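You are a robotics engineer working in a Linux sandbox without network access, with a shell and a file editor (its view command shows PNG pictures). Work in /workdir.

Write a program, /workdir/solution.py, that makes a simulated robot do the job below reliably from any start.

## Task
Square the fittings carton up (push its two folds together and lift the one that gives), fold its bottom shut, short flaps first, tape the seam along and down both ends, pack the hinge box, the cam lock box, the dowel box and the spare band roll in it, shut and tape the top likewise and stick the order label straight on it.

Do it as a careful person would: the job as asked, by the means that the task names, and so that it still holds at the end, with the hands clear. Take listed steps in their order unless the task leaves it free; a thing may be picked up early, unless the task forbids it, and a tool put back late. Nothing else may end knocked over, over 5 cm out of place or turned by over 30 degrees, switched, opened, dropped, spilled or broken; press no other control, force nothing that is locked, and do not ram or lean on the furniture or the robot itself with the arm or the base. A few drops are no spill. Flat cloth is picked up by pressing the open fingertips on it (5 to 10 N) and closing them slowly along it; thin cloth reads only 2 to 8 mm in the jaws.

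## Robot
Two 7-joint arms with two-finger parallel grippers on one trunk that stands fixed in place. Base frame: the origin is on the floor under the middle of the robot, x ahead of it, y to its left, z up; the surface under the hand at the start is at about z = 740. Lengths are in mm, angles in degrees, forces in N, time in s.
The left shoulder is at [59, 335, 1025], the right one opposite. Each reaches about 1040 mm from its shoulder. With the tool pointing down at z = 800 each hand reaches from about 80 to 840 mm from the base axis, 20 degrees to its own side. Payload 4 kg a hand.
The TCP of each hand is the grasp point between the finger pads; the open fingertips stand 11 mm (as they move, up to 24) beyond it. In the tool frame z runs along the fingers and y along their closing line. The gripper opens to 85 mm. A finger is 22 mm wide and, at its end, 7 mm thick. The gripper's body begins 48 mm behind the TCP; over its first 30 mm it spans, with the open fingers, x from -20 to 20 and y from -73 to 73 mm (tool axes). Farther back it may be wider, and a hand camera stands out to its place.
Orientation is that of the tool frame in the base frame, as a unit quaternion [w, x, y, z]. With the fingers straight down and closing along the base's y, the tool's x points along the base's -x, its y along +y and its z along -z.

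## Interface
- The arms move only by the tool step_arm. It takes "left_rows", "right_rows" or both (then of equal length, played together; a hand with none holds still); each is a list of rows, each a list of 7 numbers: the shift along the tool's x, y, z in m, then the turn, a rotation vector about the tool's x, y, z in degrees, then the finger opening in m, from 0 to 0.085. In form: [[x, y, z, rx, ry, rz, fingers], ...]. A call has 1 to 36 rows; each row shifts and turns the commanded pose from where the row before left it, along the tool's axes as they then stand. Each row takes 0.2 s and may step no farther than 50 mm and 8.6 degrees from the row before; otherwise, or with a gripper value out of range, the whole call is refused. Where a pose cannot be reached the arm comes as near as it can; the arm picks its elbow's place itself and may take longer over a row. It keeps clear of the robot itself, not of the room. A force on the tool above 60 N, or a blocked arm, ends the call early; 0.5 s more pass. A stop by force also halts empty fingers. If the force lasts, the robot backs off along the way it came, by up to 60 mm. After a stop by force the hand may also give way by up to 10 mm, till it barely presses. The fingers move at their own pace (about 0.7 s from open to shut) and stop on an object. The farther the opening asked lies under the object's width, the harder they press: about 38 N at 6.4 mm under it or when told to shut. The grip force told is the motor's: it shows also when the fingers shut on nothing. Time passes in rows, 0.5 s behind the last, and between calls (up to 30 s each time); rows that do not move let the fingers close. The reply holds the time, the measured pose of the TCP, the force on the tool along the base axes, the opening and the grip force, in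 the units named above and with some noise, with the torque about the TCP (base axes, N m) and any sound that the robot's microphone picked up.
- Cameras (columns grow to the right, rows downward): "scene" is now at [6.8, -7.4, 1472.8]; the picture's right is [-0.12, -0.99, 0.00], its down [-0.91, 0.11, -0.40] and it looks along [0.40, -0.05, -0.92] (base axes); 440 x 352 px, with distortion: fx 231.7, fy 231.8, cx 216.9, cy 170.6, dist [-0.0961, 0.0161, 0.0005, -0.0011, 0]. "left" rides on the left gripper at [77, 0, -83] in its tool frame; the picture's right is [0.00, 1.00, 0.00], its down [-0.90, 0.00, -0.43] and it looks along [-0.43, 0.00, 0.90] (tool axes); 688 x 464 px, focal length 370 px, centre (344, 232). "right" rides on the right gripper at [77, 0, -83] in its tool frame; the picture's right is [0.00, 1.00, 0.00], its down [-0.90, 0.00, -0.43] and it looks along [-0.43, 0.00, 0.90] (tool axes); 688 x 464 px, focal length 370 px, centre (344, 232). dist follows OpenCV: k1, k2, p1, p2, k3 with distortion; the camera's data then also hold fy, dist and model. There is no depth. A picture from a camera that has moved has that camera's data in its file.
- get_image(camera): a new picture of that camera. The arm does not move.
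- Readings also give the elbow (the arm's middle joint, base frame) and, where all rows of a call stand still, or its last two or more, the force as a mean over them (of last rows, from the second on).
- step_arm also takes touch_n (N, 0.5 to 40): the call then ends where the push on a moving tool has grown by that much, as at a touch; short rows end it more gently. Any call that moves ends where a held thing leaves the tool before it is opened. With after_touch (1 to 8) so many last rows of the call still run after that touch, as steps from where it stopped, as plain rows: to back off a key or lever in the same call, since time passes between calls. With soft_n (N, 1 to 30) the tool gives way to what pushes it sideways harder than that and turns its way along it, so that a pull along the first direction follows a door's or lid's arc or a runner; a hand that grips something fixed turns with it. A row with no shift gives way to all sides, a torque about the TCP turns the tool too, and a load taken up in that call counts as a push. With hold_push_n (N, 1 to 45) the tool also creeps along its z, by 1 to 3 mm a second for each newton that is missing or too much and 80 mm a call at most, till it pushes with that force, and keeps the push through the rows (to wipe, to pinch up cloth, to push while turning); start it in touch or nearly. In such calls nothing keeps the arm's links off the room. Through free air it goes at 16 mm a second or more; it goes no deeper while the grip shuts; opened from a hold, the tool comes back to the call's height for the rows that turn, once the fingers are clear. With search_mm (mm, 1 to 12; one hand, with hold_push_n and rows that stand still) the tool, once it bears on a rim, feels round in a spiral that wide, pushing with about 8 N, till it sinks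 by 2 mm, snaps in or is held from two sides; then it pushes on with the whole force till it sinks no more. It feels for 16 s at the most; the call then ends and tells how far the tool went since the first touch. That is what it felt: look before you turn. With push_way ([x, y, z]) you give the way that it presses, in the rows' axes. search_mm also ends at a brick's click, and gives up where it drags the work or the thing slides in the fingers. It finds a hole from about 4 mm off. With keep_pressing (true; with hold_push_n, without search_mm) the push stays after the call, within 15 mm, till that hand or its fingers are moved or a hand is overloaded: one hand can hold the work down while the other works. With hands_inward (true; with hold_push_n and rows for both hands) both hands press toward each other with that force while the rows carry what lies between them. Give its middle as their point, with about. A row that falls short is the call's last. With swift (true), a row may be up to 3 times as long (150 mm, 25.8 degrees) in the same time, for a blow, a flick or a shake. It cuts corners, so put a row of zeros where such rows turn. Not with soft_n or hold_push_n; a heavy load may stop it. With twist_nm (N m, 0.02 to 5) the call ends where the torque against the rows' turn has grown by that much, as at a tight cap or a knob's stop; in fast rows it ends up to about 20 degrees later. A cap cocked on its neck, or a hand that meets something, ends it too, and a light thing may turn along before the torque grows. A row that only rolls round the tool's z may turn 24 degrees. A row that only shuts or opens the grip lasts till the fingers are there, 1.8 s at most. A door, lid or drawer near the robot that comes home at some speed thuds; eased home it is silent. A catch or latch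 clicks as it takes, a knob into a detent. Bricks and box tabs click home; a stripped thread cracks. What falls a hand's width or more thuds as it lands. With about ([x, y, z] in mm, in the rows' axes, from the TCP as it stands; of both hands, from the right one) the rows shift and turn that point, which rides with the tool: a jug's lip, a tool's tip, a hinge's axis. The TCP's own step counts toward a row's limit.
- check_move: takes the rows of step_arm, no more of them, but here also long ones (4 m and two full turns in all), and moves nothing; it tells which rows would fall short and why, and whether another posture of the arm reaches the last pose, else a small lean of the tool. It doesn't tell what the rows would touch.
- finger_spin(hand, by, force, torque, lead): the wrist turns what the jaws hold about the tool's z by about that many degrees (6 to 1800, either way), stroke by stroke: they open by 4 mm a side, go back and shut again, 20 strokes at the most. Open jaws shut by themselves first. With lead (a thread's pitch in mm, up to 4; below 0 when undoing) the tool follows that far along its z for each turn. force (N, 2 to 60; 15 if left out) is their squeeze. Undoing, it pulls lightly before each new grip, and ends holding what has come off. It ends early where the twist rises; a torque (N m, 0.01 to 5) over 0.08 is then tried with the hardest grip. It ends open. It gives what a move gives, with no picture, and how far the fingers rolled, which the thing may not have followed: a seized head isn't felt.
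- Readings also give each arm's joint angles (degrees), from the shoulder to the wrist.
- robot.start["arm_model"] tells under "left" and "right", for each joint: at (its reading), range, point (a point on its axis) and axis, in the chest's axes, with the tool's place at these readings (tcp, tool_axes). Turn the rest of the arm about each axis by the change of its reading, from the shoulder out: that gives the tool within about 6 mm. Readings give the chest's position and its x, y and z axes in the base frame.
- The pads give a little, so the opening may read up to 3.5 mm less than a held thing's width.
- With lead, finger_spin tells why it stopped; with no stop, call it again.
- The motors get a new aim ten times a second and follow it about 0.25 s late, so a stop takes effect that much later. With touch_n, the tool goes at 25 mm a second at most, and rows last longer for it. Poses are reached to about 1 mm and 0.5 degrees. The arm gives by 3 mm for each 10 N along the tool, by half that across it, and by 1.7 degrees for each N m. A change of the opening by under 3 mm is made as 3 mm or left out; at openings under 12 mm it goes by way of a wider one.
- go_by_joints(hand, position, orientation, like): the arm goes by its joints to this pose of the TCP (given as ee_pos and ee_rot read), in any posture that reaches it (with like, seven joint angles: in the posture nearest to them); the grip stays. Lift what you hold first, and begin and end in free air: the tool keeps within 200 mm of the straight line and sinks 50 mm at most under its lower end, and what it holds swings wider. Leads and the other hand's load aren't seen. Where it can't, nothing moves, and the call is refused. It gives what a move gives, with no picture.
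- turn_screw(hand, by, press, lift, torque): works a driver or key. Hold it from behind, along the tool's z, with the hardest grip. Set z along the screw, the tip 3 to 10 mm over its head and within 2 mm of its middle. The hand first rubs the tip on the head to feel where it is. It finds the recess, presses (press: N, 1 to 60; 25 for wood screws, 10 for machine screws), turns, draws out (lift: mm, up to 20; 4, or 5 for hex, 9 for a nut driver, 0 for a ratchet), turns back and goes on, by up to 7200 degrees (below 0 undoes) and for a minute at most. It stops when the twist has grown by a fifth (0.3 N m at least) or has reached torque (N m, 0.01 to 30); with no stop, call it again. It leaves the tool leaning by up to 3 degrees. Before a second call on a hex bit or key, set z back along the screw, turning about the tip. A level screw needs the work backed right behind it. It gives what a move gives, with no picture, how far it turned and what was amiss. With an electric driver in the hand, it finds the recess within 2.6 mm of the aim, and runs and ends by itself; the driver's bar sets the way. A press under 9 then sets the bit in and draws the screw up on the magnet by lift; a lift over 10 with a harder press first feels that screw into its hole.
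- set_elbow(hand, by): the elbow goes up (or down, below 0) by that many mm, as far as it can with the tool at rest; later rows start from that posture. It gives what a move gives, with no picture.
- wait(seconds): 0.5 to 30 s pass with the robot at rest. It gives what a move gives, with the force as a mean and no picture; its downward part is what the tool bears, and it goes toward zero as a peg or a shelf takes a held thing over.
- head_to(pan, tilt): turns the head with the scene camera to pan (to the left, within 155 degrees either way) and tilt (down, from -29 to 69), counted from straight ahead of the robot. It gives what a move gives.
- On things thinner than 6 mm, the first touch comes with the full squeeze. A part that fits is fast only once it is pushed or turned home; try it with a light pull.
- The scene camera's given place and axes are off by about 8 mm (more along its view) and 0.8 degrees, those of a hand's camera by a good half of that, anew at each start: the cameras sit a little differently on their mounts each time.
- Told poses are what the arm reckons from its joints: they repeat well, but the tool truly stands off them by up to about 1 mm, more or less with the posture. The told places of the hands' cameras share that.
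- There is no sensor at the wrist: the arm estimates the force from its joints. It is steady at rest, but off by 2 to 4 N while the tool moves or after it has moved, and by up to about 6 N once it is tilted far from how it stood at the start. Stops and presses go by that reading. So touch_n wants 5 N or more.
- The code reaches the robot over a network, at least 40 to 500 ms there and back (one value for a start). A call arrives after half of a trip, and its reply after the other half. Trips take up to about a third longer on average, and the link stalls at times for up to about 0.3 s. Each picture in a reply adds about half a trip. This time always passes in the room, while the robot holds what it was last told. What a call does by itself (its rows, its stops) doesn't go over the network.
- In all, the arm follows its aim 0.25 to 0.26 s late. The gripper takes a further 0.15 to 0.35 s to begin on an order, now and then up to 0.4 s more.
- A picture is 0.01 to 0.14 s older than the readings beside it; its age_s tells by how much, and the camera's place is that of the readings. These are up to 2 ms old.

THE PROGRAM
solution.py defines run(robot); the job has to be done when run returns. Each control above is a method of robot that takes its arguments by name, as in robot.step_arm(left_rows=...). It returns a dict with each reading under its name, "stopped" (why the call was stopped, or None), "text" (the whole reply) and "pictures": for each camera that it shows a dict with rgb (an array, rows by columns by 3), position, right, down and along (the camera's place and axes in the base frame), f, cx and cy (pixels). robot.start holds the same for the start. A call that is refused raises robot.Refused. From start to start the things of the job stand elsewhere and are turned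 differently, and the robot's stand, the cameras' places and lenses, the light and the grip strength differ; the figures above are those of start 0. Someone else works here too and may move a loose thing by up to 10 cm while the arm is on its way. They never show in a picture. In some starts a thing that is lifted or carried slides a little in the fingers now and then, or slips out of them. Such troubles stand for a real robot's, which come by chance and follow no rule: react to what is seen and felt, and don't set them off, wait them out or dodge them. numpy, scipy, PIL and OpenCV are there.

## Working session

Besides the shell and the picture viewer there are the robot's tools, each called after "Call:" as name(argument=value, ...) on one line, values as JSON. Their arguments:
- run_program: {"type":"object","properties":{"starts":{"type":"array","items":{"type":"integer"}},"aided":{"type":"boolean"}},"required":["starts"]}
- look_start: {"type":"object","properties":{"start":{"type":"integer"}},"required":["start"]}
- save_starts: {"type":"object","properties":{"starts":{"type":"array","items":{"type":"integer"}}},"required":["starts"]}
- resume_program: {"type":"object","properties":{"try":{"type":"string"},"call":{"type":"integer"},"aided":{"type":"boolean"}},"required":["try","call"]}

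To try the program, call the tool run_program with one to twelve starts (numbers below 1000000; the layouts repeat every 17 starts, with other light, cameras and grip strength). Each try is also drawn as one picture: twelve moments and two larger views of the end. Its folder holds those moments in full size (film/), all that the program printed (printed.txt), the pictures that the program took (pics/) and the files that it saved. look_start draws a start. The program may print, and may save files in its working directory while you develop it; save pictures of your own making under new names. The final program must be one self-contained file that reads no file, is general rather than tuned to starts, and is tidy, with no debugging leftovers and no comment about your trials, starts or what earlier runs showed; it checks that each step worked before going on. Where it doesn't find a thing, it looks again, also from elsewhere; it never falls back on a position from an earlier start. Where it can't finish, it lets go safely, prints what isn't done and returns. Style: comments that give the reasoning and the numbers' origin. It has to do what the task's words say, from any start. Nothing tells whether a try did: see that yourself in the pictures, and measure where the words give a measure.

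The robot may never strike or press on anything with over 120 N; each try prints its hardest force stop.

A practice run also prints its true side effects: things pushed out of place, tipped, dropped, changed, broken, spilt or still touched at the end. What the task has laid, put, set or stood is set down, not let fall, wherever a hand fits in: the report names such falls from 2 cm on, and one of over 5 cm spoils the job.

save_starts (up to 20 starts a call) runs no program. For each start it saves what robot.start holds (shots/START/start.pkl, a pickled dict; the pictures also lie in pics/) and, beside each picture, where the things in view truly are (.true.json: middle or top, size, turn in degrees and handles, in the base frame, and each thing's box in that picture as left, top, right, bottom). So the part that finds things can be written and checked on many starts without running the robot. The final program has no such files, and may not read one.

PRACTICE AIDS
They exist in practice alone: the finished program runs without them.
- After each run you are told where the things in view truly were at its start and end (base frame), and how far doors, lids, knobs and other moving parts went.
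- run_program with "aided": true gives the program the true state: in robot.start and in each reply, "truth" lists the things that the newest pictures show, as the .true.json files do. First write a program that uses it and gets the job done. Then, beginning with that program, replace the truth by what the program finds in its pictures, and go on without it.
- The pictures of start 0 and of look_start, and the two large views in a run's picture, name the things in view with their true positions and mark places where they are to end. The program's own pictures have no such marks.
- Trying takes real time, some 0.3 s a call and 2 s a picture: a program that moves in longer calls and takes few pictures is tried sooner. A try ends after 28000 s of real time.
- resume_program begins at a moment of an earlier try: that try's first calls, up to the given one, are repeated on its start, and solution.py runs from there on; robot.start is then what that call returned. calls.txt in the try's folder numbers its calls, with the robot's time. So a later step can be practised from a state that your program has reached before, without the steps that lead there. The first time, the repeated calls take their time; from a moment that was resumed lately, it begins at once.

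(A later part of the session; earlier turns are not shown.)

```bash
cd /workdir && wc -l src/*.py && cat mk.sh && cat sub.py ed.py 2>/dev/null | head -60
```

```text
   438 src/core.py
   156 src/dbg.py
    18 src/e1.py
    21 src/e2.py
    20 src/e3.py
    18 src/e4.py
    23 src/e5.py
    19 src/e6.py
   564 src/eyes.py
   391 src/job.py
    38 src/job0.py
    33 src/plan.py
    21 src/rec.py
   958 src/skills.py
     1 src/state.py
     4 src/stop5.py
    14 src/vis.py
  2737 total
#!/bin/bash
cd /workdir; cat $(for f in "$@"; do echo src/$f.py; done) > solution.py; python3 -m py_compile solution.py
def sub(path, a, b, n=1):
    path = 'src/%s.py' % path if '.' not in path else path
    t=open(path).read(); assert t.count(a)>=1, (path, a[:60]); 
    assert n!=1 or t.count(a)==1, (path, a[:60], t.count(a))
    open(path,'w').write(t.replace(a,b))
def span(path, a, b, new):
    path = 'src/%s.py' % path
    t=open(path).read(); i=t.index(a); j=t.index(b,i+1); open(path,'w').write(t[:i]+new+t[j:])
from sub import *
sub('skills', '''    label = approach(body, eyes, LABEL, hover, RIGHT, close=close)
''', '''    # The left wrist may have to turn over, for which there is room only short of the right hand.
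    poses = hover(eyes.place[LABEL])
    body.fly(left=[body.arm[LEFT].within_reach(shifted(poses[LEFT][0], 200 * Y + 60 * Z)), *poses[LEFT]], right=poses[RIGHT])
    label = approach(body, eyes, LABEL, hover, RIGHT, close=close)
''')
sub('skills', '''    body.grip(LEFT, 0)
    body.hold(LEFT, LABEL)
''', '''    expect(norm(body.lag(LEFT)) < 8, 'the left hand does not reach the label')
    body.grip(LEFT, 0)
    body.hold(LEFT, LABEL)
''')
```

```bash
cd /workdir && cat src/eyes.py
```

```text
# ---------------------------------------------------------------- seeing

def block(u, w, z):
    """The corners of a box, from its three spans."""
    return np.array([(a, b, c) for a in u for b in w for c in z], float)


def prism(outline, z):
    return np.array([(u, w, c) for c in z for u, w in outline], float)


def drum(u, w, radius, z):
    return prism([(u + radius * cos(a), w + radius * sin(a)) for a in range(0, 360, 15)], z)


def dots(solid):
    """Points 12 mm apart on the lines between a solid's corners; of a round one, along its rims."""
    return np.vstack([np.linspace(a, b, 2 + int(norm(a - b) / 12))
                      for i, a in enumerate(solid) for b in (solid[:i] if len(solid) <= 8 else [solid[i - 1]])])


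# With the table balanced to grey, a colour is told by a = (R - G) / sum and b = (G - B) / sum, which shade
# leaves alone. Each has a test on a, b and the brightness over the table's, and a mix of R, G and B that falls
# off at its edge.
COLOURS = {
    'brown': (lambda a, b, v: (a > .03) & (b > .045) & (a < 1.7 * b), (1, 0, -1)),
    'orange': (lambda a, b, v: (a + b > .22) & (a > .1), (1, 0, -1)),
    'red': (lambda a, b, v: (a > .2) & (b < .3 * a), (1, -1, 0)),
    'blue': (lambda a, b, v: (a + b < -.13) & (b < -.05), (-1, 0, 1)),
    'green': (lambda a, b, v: (a < -.06) & (b > .01), (-1, 1, 0)),
    'yellow': (lambda a, b, v: (b > .12) & (a < .5 * b) & (a > -.02), (0, 1, -1)),
    'white': (lambda a, b, v: (v > 1.16) & (a + b < .04), (1, 0, 0)),
}


class Model:
    """A thing's looks in one stance: convex solids of one colour about a middle at some height. They may hang on
    further values with a likely spread; a fit starts from these, or from others. It looks the same again after
    turning by period. Extras are parts of other colours, which are in the way all the same."""

    def __init__(self, colour, solids, height=TABLE, period=180, values=(), spread=(), others=(), extras=()):
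        self.colour, self.height, self.period, self.extras = colour, height, period, extras
        self.values, self.spread, self.starts = vec(*values), vec(*spread), [values, *others]
        self.solids = solids if callable(solids) else lambda: solids

    def at(self, place, values=None):
        return [place.put(s) for s in self.solids(*(self.values if values is None else values))]

    def hides(self, view, place, values):
        """The pixels in which it hides its own coloured parts."""
        return 0


class View:
    """A picture and its camera; error is how that camera is shifted (mm) and turned (degrees) on its mount."""

    def __init__(self, name, picture, error):
        self.name, self.error = name, error
        self.rgb = np.asarray(picture['rgb'], np.float32)
        self.position = vec(*picture['position'])
        self.axes = np.array([picture[k] for k in ('right', 'down', 'along')], float)
        self.focal = vec(picture['f'], picture.get('fy', picture['f']))
        self.centre, self.lens = vec(picture['cx'], picture['cy']), picture.get('dist')
        self.hidden = np.zeros(self.rgb.shape[:2], np.uint8)
        self.masks = {}

    def local(self, points):
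        return ((points - self.position) @ self.axes.T - self.error[:3]) @ matrix(np.radians(self.error[3:]))

    def project(self, points):
        local = self.local(points)
        p = np.clip(local[..., :2] / np.maximum(local[..., 2:], 5), -20, 20)
        if self.lens is not None:
            k1, k2, p1, p2, k3 = self.lens
            r = np.minimum((p * p).sum(-1, keepdims=True), 2.5)
            p = p * (1 + r * (k1 + r * (k2 + r * k3)) + 2 * p @ [[p2], [p1]]) + r * (p2, p1)
        return self.centre + self.focal * p

    def read(self, image, pixels, outside=0):
        """The image's values at these pixels."""
        flat = pixels.reshape(-1, 2).astype(np.float32)
        flat = np.pad(flat, ((0, 256 - len(flat) % 256), (0, 0))).reshape(-1, 256, 2)
        values = cv2.remap(image, flat, None, cv2.INTER_LINEAR, borderValue=(outside,) * 3)
        return values.reshape(-1, *image.shape[2:])[:pixels.size // 2].reshape(pixels.shape[:-1] + image.shape[2:])

    def draw(self, solids, grow=0):
        mask = np.zeros_like(self.hidden)
        for solid in solids:
            if self.local(solid)[:, 2].min() > 5:
                cv2.fillConvexPoly(mask, cv2.convexHull(np.int32(self.project(solid) * 8)), 1, shift=3)
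        return cv2.dilate(mask, np.ones((2 * grow + 1,) * 2, np.uint8))

    def mask(self, colour):
        if colour not in self.masks:
            r, g, b = np.moveaxis(cv2.GaussianBlur(self.rgb, (0, 0), .7), 2, 0)
            total = r + g + b + .05
            self.masks[colour] = np.float32(COLOURS[colour][0]((r - g) / total, (g - b) / total, total / 3))
        return self.masks[colour]

    def edges(self, solids, colour, reach, hidden):
        """Looks for the solids' outline, up to reach mm off where they would show.

        Returns for each find its two corners and share between them, the pixel and the normal;
        and how many places were looked at."""
        ends, shares, normals, first = [], [], [], 0
        for solid in solids:
            pixels = self.project(solid)
            hull = cv2.convexHull(np.float32(pixels), returnPoints=False)[:, 0]
            for i, j in zip(hull, np.roll(hull, -1)):
                side = pixels[j] - pixels[i]
                n = min(int(norm(side) / 5 + .6), 150)
                ends += [(first + i, first + j)] * n
                shares += [(k + .5) / n for k in range(n)]
                normals += [vec(side[1], -side[0]) / max(norm(side), 1)] * n
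            first += len(solid)
        ends, shares, normals = np.reshape(ends, (-1, 2)).astype(int), vec(*shares)[:, None], np.reshape(normals, (-1, 2))
        corners = np.vstack(solids)
        points = corners[ends[:, 0]] * (1 - shares) + corners[ends[:, 1]] * shares
        pixels = self.project(points)
        depth = np.maximum(self.local(points)[:, 2], 40)
        span = np.maximum(reach * self.focal[0] / depth, 1.5)[:, None]
        # Slits of under 9 mm, as between the flaps, are no outline.
        own, beyond = self.draw(solids), pixels + 9 * self.focal[0] / depth[:, None] * normals
        keep = (self.read(own, pixels + 2 * normals) | self.read(own, beyond) | self.read(hidden, pixels, 1)) == 0
        ends, shares, normals, pixels, span = (a[keep] for a in (ends, shares, normals, pixels, span))
        steps = np.arange(-1 * math.ceil(span.max(initial=2)) - 3, span.max(initial=2) + 3.1, .5)
        lines = pixels[:, None] + steps[:, None] * normals[:, None]
        level = self.read(self.rgb @ np.float32(COLOURS[colour][1]), lines)
        inside, covered = self.read(self.mask(colour), lines), self.read(hidden, lines, 1)
        # Four samples are two pixels: about the cameras' blur.
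        fall = sum(np.roll(level, k, 1) - np.roll(level, -k, 1) for k in (1, 2, 3, 4)) / 4
        likely = np.maximum(np.roll(inside, 3, 1), np.roll(inside, 6, 1)) > .4
        likely &= (np.roll(covered, -4, 1) == 0) & (abs(steps) <= span) & (fall > .06)
        likely &= (fall >= np.roll(fall, 1, 1)) & (fall >= np.roll(fall, -1, 1))
        best = np.argmax(likely * fall * (1 - .4 * abs(steps) / span), 1)
        rows = np.flatnonzero(likely[np.arange(len(best)), best])
        before, peak, after = (fall[rows, best[rows] + k] for k in (-1, 0, 1))
        off = steps[best[rows]] + .25 * (after - before) / (2 * peak - before - after + 1e-6)
        return (ends[rows], shares[rows], pixels[rows] + off[:, None] * normals[rows], normals[rows]), len(best)


def search(model, views, hidden, spots):
    """The few places among spots that have the model's colour within its outline and not around it."""
    solids = model.solids(*model.values)
    chance = np.random.default_rng(0)
    inner = np.array([chance.dirichlet([.3] * 4) @ s[chance.choice(len(s), 4, False)] for s in (solids * 48)[:48]])
    hull = cv2.convexHull(np.float32(np.vstack(solids)[:, :2]))[:, 0]
    rim = np.linspace(hull, np.roll(hull, 1, 0), 9)[:8].swapaxes(0, 1).reshape(-1, 2)
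    rim = rim[np.linspace(0, len(rim), 33)[:32].astype(int)]
    outer = np.c_[rim + 18 * (rim - hull.mean(0)) / np.linalg.norm(rim - hull.mean(0), axis=1, keepdims=True),
                  np.full(32, inner[:, 2].mean())]
    points, weights = np.vstack([inner, outer]), np.r_[np.ones(48), -np.ones(32)]
    kernel = np.ones((7, 7), np.uint8)
    maps = [(cv2.morphologyEx(v.mask(model.colour), cv2.MORPH_CLOSE, kernel) * 2 - 1) * (1 - h) for v, h in zip(views, hidden)]
    spots = np.c_[spots, np.full(len(spots), model.height)]
    spots = spots[sum(v.read(cv2.dilate(m, kernel, iterations=3), v.project(spots)) > 0 for v, m in zip(views, maps)) > 0]
    found = []
    for yaw in -np.arange(0, model.period, 10 if len(spots) else 360):
        placed = spots[:, None] + points @ turned(Z, yaw).T
        scores = sum(v.read(m, v.project(placed)) @ weights for v, m in zip(views, maps))
        found += [(scores[k], Place(*spots[k], yaw)) for k in np.argsort(-scores)[:6]]
    places = []
    for _, place in sorted(found, key=lambda f: -f[0]):
        if all(norm(place.middle - p.middle) > 25 or abs(wrap(place.yaw - p.yaw, model.period)) > 25 for p in places):
            places.append(place)
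    return places[:4]


def fit(model, place, views, hidden, errors=(), reaches=(14, 8, 4, 3), loose=(100, 100, 40)):
    """Draws the model onto its edges in the views; errors are those of cameras, to be found along with it.

    Returns the place, the model's values, and which share of the outline was found, of how many looks."""
    fits = []
    for first in model.starts:
        if not fits or fits[0][2] < SURE + .1:
            fits.append(fit_from(first, model, place, views, hidden, errors, reaches, loose))
    return max(fits, key=lambda found: found[2])


def fit_from(first, model, place, views, hidden, errors, reaches, loose):
    n = 3 + len(model.values)
    x = np.concatenate([place.middle[:2], [place.yaw], model.values, *errors])
    # The cameras are told to be some 5 mm and 0.5 degrees off.
    prior = np.concatenate([x[:n], np.zeros(6 * len(errors))])
    x[3:n] = first
    spread = np.concatenate([loose, model.spread, *[[5, 5, 5, .5, .5, .5]] * len(errors)])

    def stance(x):
        return Place(x[0], x[1], place.middle[2], x[2]), x[3:n]

    def solids(x):
        for k, error in enumerate(errors):
            error[:] = x[n + 6 * k:][:6]
        return model.at(*stance(x))

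    def misses(x, finds):
        corners = np.vstack(solids(x))
        return np.concatenate([((v.project(corners[ends[:, 0]] * (1 - share) + corners[ends[:, 1]] * share) - pixel)
                                * normal).sum(1) for v, ((ends, share, pixel, normal), _) in zip(views, finds)])

    for reach in reaches:
        finds = [v.edges(solids(x), model.colour, reach, h | model.hides(v, *stance(x))) for v, h in zip(views, hidden)]
        for scale in (reach / 3, reach / 5):
            weight = 1 / np.sqrt(1 + (misses(x, finds) / scale) ** 2) / 2
            x = least_squares(lambda x: np.r_[misses(x, finds) * weight, (x - prior) / spread], x,
                              x_scale=spread, method='lm', max_nfev=3 * len(x) + 3).x
    looks = sum(count for _, count in finds)
    # An edge fits within a pixel and a half or, from close by, within a millimetre.
    middle = np.vstack(solids(x)).mean(0)
    slack = [max(1.5, v.focal[0] / max(norm(v.position - middle), 60)) for v in views]
    share = (abs(misses(x, finds)) < np.repeat(slack, [len(found[0]) for found, _ in finds])).sum() / max(looks, 1)
    return *stance(x), share, looks


def hand_parts(opening):
    """The hand as boxes in the tool's axes, a little oversize: body, camera, wrist, fingers and knuckles."""
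    half = opening / 2
    parts = [block((-54, 40), (-60, 60), (-135, -50)), block((40, 97), (-47, 47), (-167, -84)),
             block((-44, 44), (-44, 44), (-350, -135))]
    for s in (-1, 1):
        parts += [block((-13, 13), (s * half, s * (half + 11)), (-28, tip_length(opening) + 1)),
                  block((-15, 15), (s * (half + 2), s * (42 + .75 * half)), (-52, -26))]
    return np.array(parts)


def hand_gap(pose, points):
    """How far the hand at this pose stays off the points."""
    parts, local = hand_parts(pose[2]), ((points - pose[0]) @ pose[1])[:, None]
    out = np.maximum(parts.min(1) - local, local - parts.max(1))
    return float((np.linalg.norm(np.maximum(out, 0), axis=2) + np.minimum(out.max(2), 0)).min(initial=100))


def robot_solids(body):
    """Rough shapes of both arms, for what they hide."""
    solids = []
    for h in HANDS:
        p, R = body.pose(h)
        solids += [p + part @ R.T for part in hand_parts(body.opening(h))]
        joints = [*body.arm[h].forward(body.joints(h))[2][[1, 3, 5]], p - 130 * R[:, 2]]
        ball = block((-42, 42), (-42, 42), (-42, 42))
        solids += [a + f * (b - a) + ball for a, b in zip(joints, joints[1:]) for f in np.linspace(0, 1, 9)]
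    return solids


# ---------------------------------------------------------------- the things

# Measured on the carton: 220 x 150 x 96 inside, of 3 mm board, with flaps of 75.
HALF_LENGTH, HALF_WIDTH, HALF_HEIGHT = 113.0, 78.0, 49.5      # outside, shut
SHORT_HINGE, LONG_HINGE = 44.5, 48.0      # from the middle of the walls
FLAP = 75.0
FOLD = 186.5        # from the middle of the flat carton
ON_SIDE, ON_FLAPS, ON_BOTTOM = TABLE + 78.5, TABLE + 124, TABLE + 49.5    # height of the walls' middle
FLOOR = TABLE + 6.5     # inside, on the short bottom flaps

CARTON, GUN, LABEL = 'carton', 'tape gun', 'order label'
GOODS = {'hinge box': ('blue', (110, 55, 35)), 'cam lock box': ('green', (80, 50, 30)),
         'dowel box': ('yellow', (70, 45, 32)), 'spare band roll': ('brown', (58, 58, 22))}


def sheet(u, w, z):
    """A rectangle whose two ends along u lie at the two heights."""
    return np.array([(a, b, c) for a, c in zip(u, z) for b in w], float)


def wheel(radius, width):
    return drum(0, radius, radius, (-width / 2, width / 2))[:, [0, 2, 1]]


def good_models(colour, size):
    """As it lies, tipped onto its side, and on top of something else."""
    length, width, height = size
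    if length == width:
        flat, tipped, period = drum(0, 0, length / 2, (0, height)), wheel(length / 2, height), 10
    else:
        flat, tipped = (block((-length / 2, length / 2), (-w / 2, w / 2), (0, h)) for w, h in ((width, height), (height, width)))
        period = 180
    return [Model(colour, [flat], period=period), Model(colour, [tipped]),
            Model(colour, lambda lift: [flat + lift * Z], period=period, values=(25,), spread=(5,))]


def carton_model(height, short=0, long=0, other_end_open=True):
    """The squared carton. Its values are how far the corners are off square, and the angles of the short and
    long flaps on top; on its side, that is the end toward the robot."""
    def solids(shear, *angles):
        parts = [block((-HALF_LENGTH, HALF_LENGTH), (-HALF_WIDTH, HALF_WIDTH), (-LONG_HINGE, LONG_HINGE))]
< truncated lines 288-310 >
...0), (75, 53), (90, 90))
# The carton's forms in the order of the job.
FORMS = [FLAT, carton_model(ON_SIDE), *[carton_model(ON_FLAPS, *angles) for angles in FLAP_ANGLES],
         carton_model(ON_SIDE, other_end_open=False), *[carton_model(ON_BOTTOM, *angles, False) for angles in FLAP_ANGLES]]

# The gun lies on its side plate, with u toward its nose and its origin under the place where it is gripped.
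ROLL, HANDLE = drum(74.5, 27, 54, (7, 55)), block((-114.5, 15), (-10.5, 10.5), (16, 43))
FREE_TAPE, NOSE = prism(((124, 48), (156, -35)), (7, 55)), drum(178, -30, 16, (0, 58))
PLATE = prism(((-3, -17), (-3, 40), (110, 41), (192, -33), (183, -44)), (2,))
GUN_MODEL = Model('orange', [ROLL, HANDLE], period=360, extras=[FREE_TAPE, NOSE])
HANDLE_AXIS = 29.5


class FallenGun(Model):
    """The gun as it may lie or lean after a fall: by the height of its handle, its pitch, and its roll about the handle."""

    def __init__(self, *stance):
        super().__init__(GUN_MODEL.colour, lambda *values: self.turn([ROLL, HANDLE, FREE_TAPE], *values), period=360,
                         values=stance, spread=(12, 12, 18), extras=self.turn([NOSE, PLATE], *stance))

    @classmethod
    def on_table(cls, pitch, roll):
        return cls(-np.vstack(cls.turn([ROLL, HANDLE, NOSE], 0, pitch, roll))[:, 2].min(), pitch, roll)

    @staticmethod
    def turn(parts, height, pitch, roll):
        return [(part - HANDLE_AXIS * Z) @ (turned(Y, pitch) @ turned(X, roll)).T + height * Z for part in parts]

    def hides(self, view, place, values):
        plate, (foot, top) = (place.put(part) for part in self.turn([PLATE, prism([(75, 0)], (2, 3))], *values))
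        return view.draw([plate], 2) if (view.position - foot) @ (top - foot) < 0 else 0


# The label juts out toward -u from the liner on its dispenser, which helps to find it.
LABEL_MODEL = Model('white', [sheet((-45, 45), (-30, 30), (0, 0))], TABLE + 75)
LINER_MODEL = Model('white', [sheet((-45, 45), (-30, 30), (0, 0)), sheet((4, 95), (-50, 50), (0, 0))], TABLE + 75, 360,
                    extras=[block((6, 98), (-53, 53), (-75, 0))])

SCENE = 'scene'
TABLE_WIDTH, LEAFLET_WIDTH = 1200, 430      # the leaflet is an A3 sheet
USED_DEPTH = 540    # of the table; what lies farther back is out of reach
SEEN, LIKELY, SURE = .5, .6, .72    # shares of a thing's outline; the first can be met by chance


def eye_pose(eye, target, side):
    """The pose that has the hand's camera at eye, looking at target from that side of the hand."""
    along = unit(target - eye)
    up = unit(side - along * (side @ along))
    R = frame(.9 * along + .43 * up, .9 * up - .43 * along)
    return eye - R @ vec(77, 0, -83), R, 85


class Eyes:
    """Knows where and in which stance the things were last seen."""

    def __init__(self, body):
        self.body = body
        self.error = {camera: np.zeros(6) for camera in (SCENE, *HANDS)}
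        # Until the table is seen: the part of it that lies under the hands.
        self.front, self.right, self.left, self.leaflet = 430, -400, 400, [(720, -400), (720, 400)]
        self.tint, self.level = {}, np.zeros(3)
        self.stances = {CARTON: [FLAT], GUN: [GUN_MODEL], LABEL: [LINER_MODEL], **{n: good_models(*GOODS[n]) for n in GOODS}}
        self.model = {name: models[0] for name, models in self.stances.items()}
        self.place, self.values, self.confirmed = {}, {}, {}

    def note(self, name, place, model=None, values=None):
        self.model[name] = model or self.model[name]
        if name == CARTON:
            self.stances[name] = [self.model[name]]
        self.place[name], self.values[name] = place.but(z=self.model[name].height), values

    def solids(self, name):
        place = self.place[name]
        return self.model[name].at(place, self.values[name]) + [place.put(s) for s in self.model[name].extras]

    def points(self, *names):
        """Points on the edges and faces of those of these things that stand on the table."""
        return np.vstack([vec(0, 0, -1e4), *[dots(s) for name in names if name in self.place for s in self.solids(name)]])

    def others(self, *names):
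        return self.points(*[name for name in self.place if name not in names])

    def off_others(self, points, name):
        """How far these points stay outside of the ground that the other things and the leaflet cover; negative inside."""
        things = [np.vstack(self.solids(other)) for other in self.place if other != name] + [self.leaflet_solid()]
        hulls = [cv2.convexHull(np.float32(corners[:, :2])) for corners in things]
        return min(-cv2.pointPolygonTest(hull, (x, y), True) for hull in hulls for x, y, _ in points)

    def to_leaflet(self, points):
        x, y = points[..., 0], points[..., 1]
        (x0, y0), (x1, y1) = self.leaflet
        beside = np.maximum(0, np.maximum(y0 - y, y - y1))
        ahead = np.interp(y, (y0, y1), (x0, x1)) - x
        return np.where(beside > 0, np.hypot(beside, np.maximum(ahead, 0)), ahead)

    def room(self, points):
        """How far these points lie from the table's edges and in front of the leaflet, whichever is less."""
        x, y = points[..., 0], points[..., 1]
        return np.min([x - self.front, self.front + USED_DEPTH - x, y - self.right, self.left - y, self.to_leaflet(points)], 0)

    def leaflet_solid(self):
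        """It leans back from its foot."""
        return np.array([(x + back, y, TABLE + up) for x, y in self.leaflet for back, up in ((0, 0), (95, 265), (130, 0))])

    def spots(self, step, margin):
        """A grid over the table, up to margin from its edges."""
        grid = np.mgrid[self.front + margin:self.front + USED_DEPTH:step, self.right:self.left:step].reshape(2, -1).T
        return grid[self.room(grid) >= margin]

    def view(self, camera, picture=None):
        """A picture in which the table is a grey of 1 and the robot is masked."""
        view = View(camera, picture or self.body.call('get_image', camera=camera)['pictures'][camera], self.error[camera])
        view.hidden = view.draw(robot_solids(self.body), 3 if camera == SCENE else 10)
        spots = self.spots(15, 20)
        pixels = view.project(np.c_[spots, np.full(len(spots), TABLE)])
        colours = view.read(view.rgb, pixels)[view.read(view.hidden, pixels, 1) == 0] + 1
        tints = colours / colours.mean(1, keepdims=True)
        known = self.tint.get(camera)
        # The light is warm, so the bare table is at most a tenth redder than it is blue.
        grey = abs(tints - (vec(1.06, 1, .94) if known is None else known)).max(1) < (.11 if known is None else .05)
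        grey &= colours.mean(1) > 50
        if grey.sum() > 30:
            self.tint.setdefault(camera, np.median(tints[grey], 0))
        level = np.median(colours[grey].mean(1)) if grey.sum() > 30 else 130
        view.rgb = view.rgb / np.float32(level * self.tint.get(camera, 1))
        return view

    def find_table(self, view):
        """The table's edges and the leaflet's foot: straight lines in a picture from the head, laid flat at 4 mm a pixel."""
        xs, ys = np.arange(150, 1200, 4), np.arange(-900, 900, 4)

        def laid_flat(slope=0):
            x, y = np.meshgrid(xs, ys, indexing='ij')
            return view.read(view.rgb, view.project(np.stack([x + slope * y, y, np.full(x.shape, TABLE)], -1)))

        def rise(image, axis, before, after):
            """How much brighter that many pixels after each are than that many before it."""
            return (np.mean([np.roll(image, -k - 1, axis) for k in range(after)], 0)
                    - np.mean([np.roll(image, k + 1, axis) for k in range(before)], 0))

        # The floor may be as grey as the table, but the front edge between them is a thin strip of pale wood.
        rgb = laid_flat()
        wood = rgb[:, abs(ys) < 450] @ (2, 0, -1)
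        strip = np.percentile(wood - np.maximum(np.roll(wood, 5, 0), np.roll(wood, -5, 0)), 60, 1)[xs < 700]
        expect(strip.max() > .1, 'the table is not in sight')
        front = strip.argmax() + 2
        side = np.median(rise(rgb[front:front + 70].min(2), 1, 4, 4), 0)
        right = np.argmax(side[:-TABLE_WIDTH // 4] - side[TABLE_WIDTH // 4:])
        self.front, self.right, self.left = xs[front], ys[right], ys[right] + TABLE_WIDTH
        self.body.arm[RIGHT].wall = self.right - 145    # the room's wall runs that far from the table
        feet = []
        for slope in np.arange(-.3, .31, .02):
            white = np.clip(laid_flat(slope)[..., 0], 1, 1.3)
            foot = cv2.blur(rise(white, 0, 10, 3), (LEAFLET_WIDTH // 4, 1))
            foot *= (abs(xs - self.front - 450) < 200)[:, None] & (abs(ys - (self.left + self.right) / 2) < 350)
            row, column = np.unravel_index(foot.argmax(), foot.shape)
            feet.append((foot.max(), xs[row], ys[column], slope))
        _, x, y, slope = max(feet)
        self.leaflet = [(x + slope * end, end) for end in (y - LEAFLET_WIDTH / 2, y + LEAFLET_WIDTH / 2)]

    def covers(self, name, view):
        """What hides the thing in this view, or could be taken for it."""
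        solids = [self.leaflet_solid()] if name != CARTON else []
        for other, place in self.place.items():
            alike = {self.model[name].colour, self.model[other].colour} <= {'brown', 'orange'}
            nearer = other == CARTON and name in self.place and (
                norm((place.middle - view.position)[:2]) < norm((self.place[name].middle - view.position)[:2]))
            if other != name and (alike or nearer):
                solids += self.solids(other)
        return view.hidden | view.draw(solids, 1 if view.name == SCENE else 3)

    def match(self, name, model, views, hidden, place):
        """Fits a model from place on: the share of its outline that shows, its place and its values."""
        reaches = (28, 14, 8, 4, 3) if name == CARTON else (14, 8, 4, 3)
        place, values, share, looks = fit(model, place.but(z=model.height), views, hidden, reaches=reaches)
        if model is LINER_MODEL:
            place, _, share, looks = fit(LABEL_MODEL, place, views, hidden, reaches=(4, 3))
            share *= share      # the bare liner has half of that outline too
        if name == GUN:         # only its red handle tells which way it points
            axis = np.linspace(*model.at(place, values)[1].reshape(2, 4, 3).mean(1), 12)
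            share *= min(1, 2.5 * max(v.read(v.mask('red'), v.project(axis)).mean() for v in views))
        if (abs(values - model.values) > 3 * model.spread + 2).any():
            share /= 2
        if name in GOODS and len(values) and self.off_others([place.middle], name) > 10:
            share = 0       # there is nothing for it to lie on
        return share * min(1, looks / (12 if [v.name for v in views] == [SCENE] else 30)), place, model, values

    def see(self, name, views):
        """Notes where the thing is, if the views show it: where it was or, failing that, anywhere in any stance.

        Returns the share of its outline that shows, or 0."""
        hidden, last = [self.covers(name, v) for v in views], self.place.get(name)
        fits = [self.match(name, self.model[name], views, hidden, last)] if last else []
        if not fits or fits[0][0] < SURE or name == CARTON and len(self.stances[name]) > 1:
            spots = self.spots(12 if name == CARTON else 7, -10)
            for model in self.stances[name]:
                places = search(model, views, hidden, spots) + ([last] if last and model is not self.model[name] else [])
                fits += [self.match(name, model, views, hidden, place) for place in places]
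        share, place, model, values = max(fits, default=(0, None, None, None),
                                          key=lambda f: f[0] + .1 * bool(last and f[1].near(last, 15, 10)))
        if share > SEEN:
            if last and model.period == 180 and abs(wrap(place.yaw - last.yaw)) > 90:
                place, values = place.facing(last.yaw), None
            self.note(name, place, model, values)
            self.confirmed[name] = model
        return share * (share > SEEN)

    def reddest(self, views):
        """Roughly where the gun is, as nothing else on the table is red. None if it does not show."""
        spots = self.spots(8, -40)
        points = np.c_[spots, np.full(len(spots), TABLE + 35)]
        red = sum(v.read(cv2.blur(v.mask('red') * (1 - self.covers(GUN, v)), (9, 9)), v.project(points)) for v in views)
        return points[red.argmax()] if red.max() > .6 else None

    def see_fallen_gun(self, views, near):
        hidden, spots = [self.covers(GUN, v) for v in views], near[:2] + np.mgrid[-130:131:13, -130:131:13].reshape(2, -1).T
        models = [FallenGun.on_table(pitch, roll) for pitch in (-20, 0, 20) for roll in range(0, 360, 45)]
        fits = [self.match(GUN, model, views, hidden, place) for model in models for place in search(model, views, hidden, spots)[:2]]
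        share, place, _, values = max(fits, default=(0, None, None, None), key=lambda f: f[0])
        if share > SEEN:
            self.note(GUN, place, FallenGun(*values))
        return share > SEEN

    def look(self, name, *cameras):
        return self.see(name, [self.view(camera) for camera in cameras])

    def unmoved(self, name, *cameras):
        """Whether the thing shows where it was noted; the note stays as it is."""
        noted = self.place[name], self.model[name], self.values[name]
        there = self.look(name, *cameras) and self.place[name].near(noted[0], 8, 5 + 180 * (noted[1].period < 180))
        self.note(name, *noted)
        return there

    def slide(self, hand, colour, solids, spread, camera):
        """How a thing has slid between the pads, where solids tell in the tool's axes how it should lie:
        along x and z, and turned about y. None if it does not show. A shift along y is the camera's error."""
        p, R = self.body.pose(hand)

        def slid(dx, dz, turn, dy):
            return [p + (s @ turned(Y, turn).T + (dx, dy, dz)) @ R.T for s in solids]

        view, model = self.view(camera), Model(colour, slid, 0, 360, (0, 0, 0, 0), spread, [(0, 0, 12, 0), (0, 0, -12, 0)])
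        _, values, share, looks = fit(model, Place(0, 0, 0, 0), [view], [view.hidden], (), (14, 8, 4, 3, 2), (1e-3,) * 3)
        return values[:3] if share > .4 and looks > 20 else None       # part of its outline may be against a like colour

    def calibrate(self, views):
        """Finds how the cameras sit on their mounts: that must make the flat carton fit all views at once."""
        hidden = [v.hidden for v in views]
        place, _, share, _ = fit(FLAT, self.place[CARTON], views, hidden, list(self.error.values()), (35, 25, 14, 8, 4, 3, 3))
        if share > SURE:
            self.note(CARTON, place)
        else:
            for error in self.error.values():
                error[:] = 0
        return share > SURE
```

```bash
cd /workdir && sed -n 283,315p src/eyes.py
```

```text
def carton_model(height, short=0, long=0, other_end_open=True):
    """The squared carton. Its values are how far the corners are off square, and the angles of the short and
    long flaps on top; on its side, that is the end toward the robot."""
    def solids(shear, *angles):
        parts = [block((-HALF_LENGTH, HALF_LENGTH), (-HALF_WIDTH, HALF_WIDTH), (-LONG_HINGE, LONG_HINGE))]
        for end, four in ((1, angles), (-1, [0] * 4 * other_end_open)):
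            for out, aside, angle in zip((X, -X, Y, -Y), (Y, Y, X, X), four):
                half, across, hinge = (HALF_LENGTH, HALF_WIDTH, SHORT_HINGE) if out[0] else (HALF_WIDTH, HALF_LENGTH, LONG_HINGE)
                root, way = half * out + end * hinge * Z, end * cos(angle) * Z - sin(angle) * out
                parts.append(np.array([root + r * way + s * (across - 5) * aside for r in (0, FLAP + 1) for s in (-1, 1)]))
        axes = np.array([X, sin(shear) * X + cos(shear) * Y, Z])
        if height == ON_SIDE:
            axes = axes @ np.array([X, Z, -Y])
        return [part @ axes for part in parts]

    spread = [1 if a == 90 else 8 if a else 3 for a in (short, short, long, long)]
    period = 360 if height == ON_SIDE and not other_end_open else 180
    angles = short, short, long, long
    # Only tape keeps it square; lying on its side it may sag.
    sagging = [(shear, *angles) for shear in (-12, 12) if height == ON_SIDE and other_end_open]
    return Model('brown', solids, height, period, (0, *angles), (7 if sagging else 3 if other_end_open else .5, *spread), sagging)


# The upper layer of the flat carton: the back wall, and the left wall that rises to it.
FLAT = Model('brown', [sheet((-35, FOLD), (-48, 48), (12.5, 12.5)), sheet((-32, FOLD - 4), (-124.5, 124.5), (12.5, 12.5)),
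                       sheet((-FOLD, -35), (-44, 44), (7, 12)), sheet((4 - FOLD, -38), (-122, 122), (7, 12))])
# The flaps are open, then the short ones creased, then the long ones, then all taped; creases spring back by 40 %.
FLAP_ANGLES = ((0, 0), (78, 0), (75, 53), (90, 90))
# The carton's forms in the order of the job.
FORMS = [FLAT, carton_model(ON_SIDE), *[carton_model(ON_FLAPS, *angles) for angles in FLAP_ANGLES],
         carton_model(ON_SIDE, other_end_open=False), *[carton_model(ON_BOTTOM, *angles, False) for angles in FLAP_ANGLES]]

# The gun lies on its side plate, with u toward its nose and its origin under the place where it is gripped.
```

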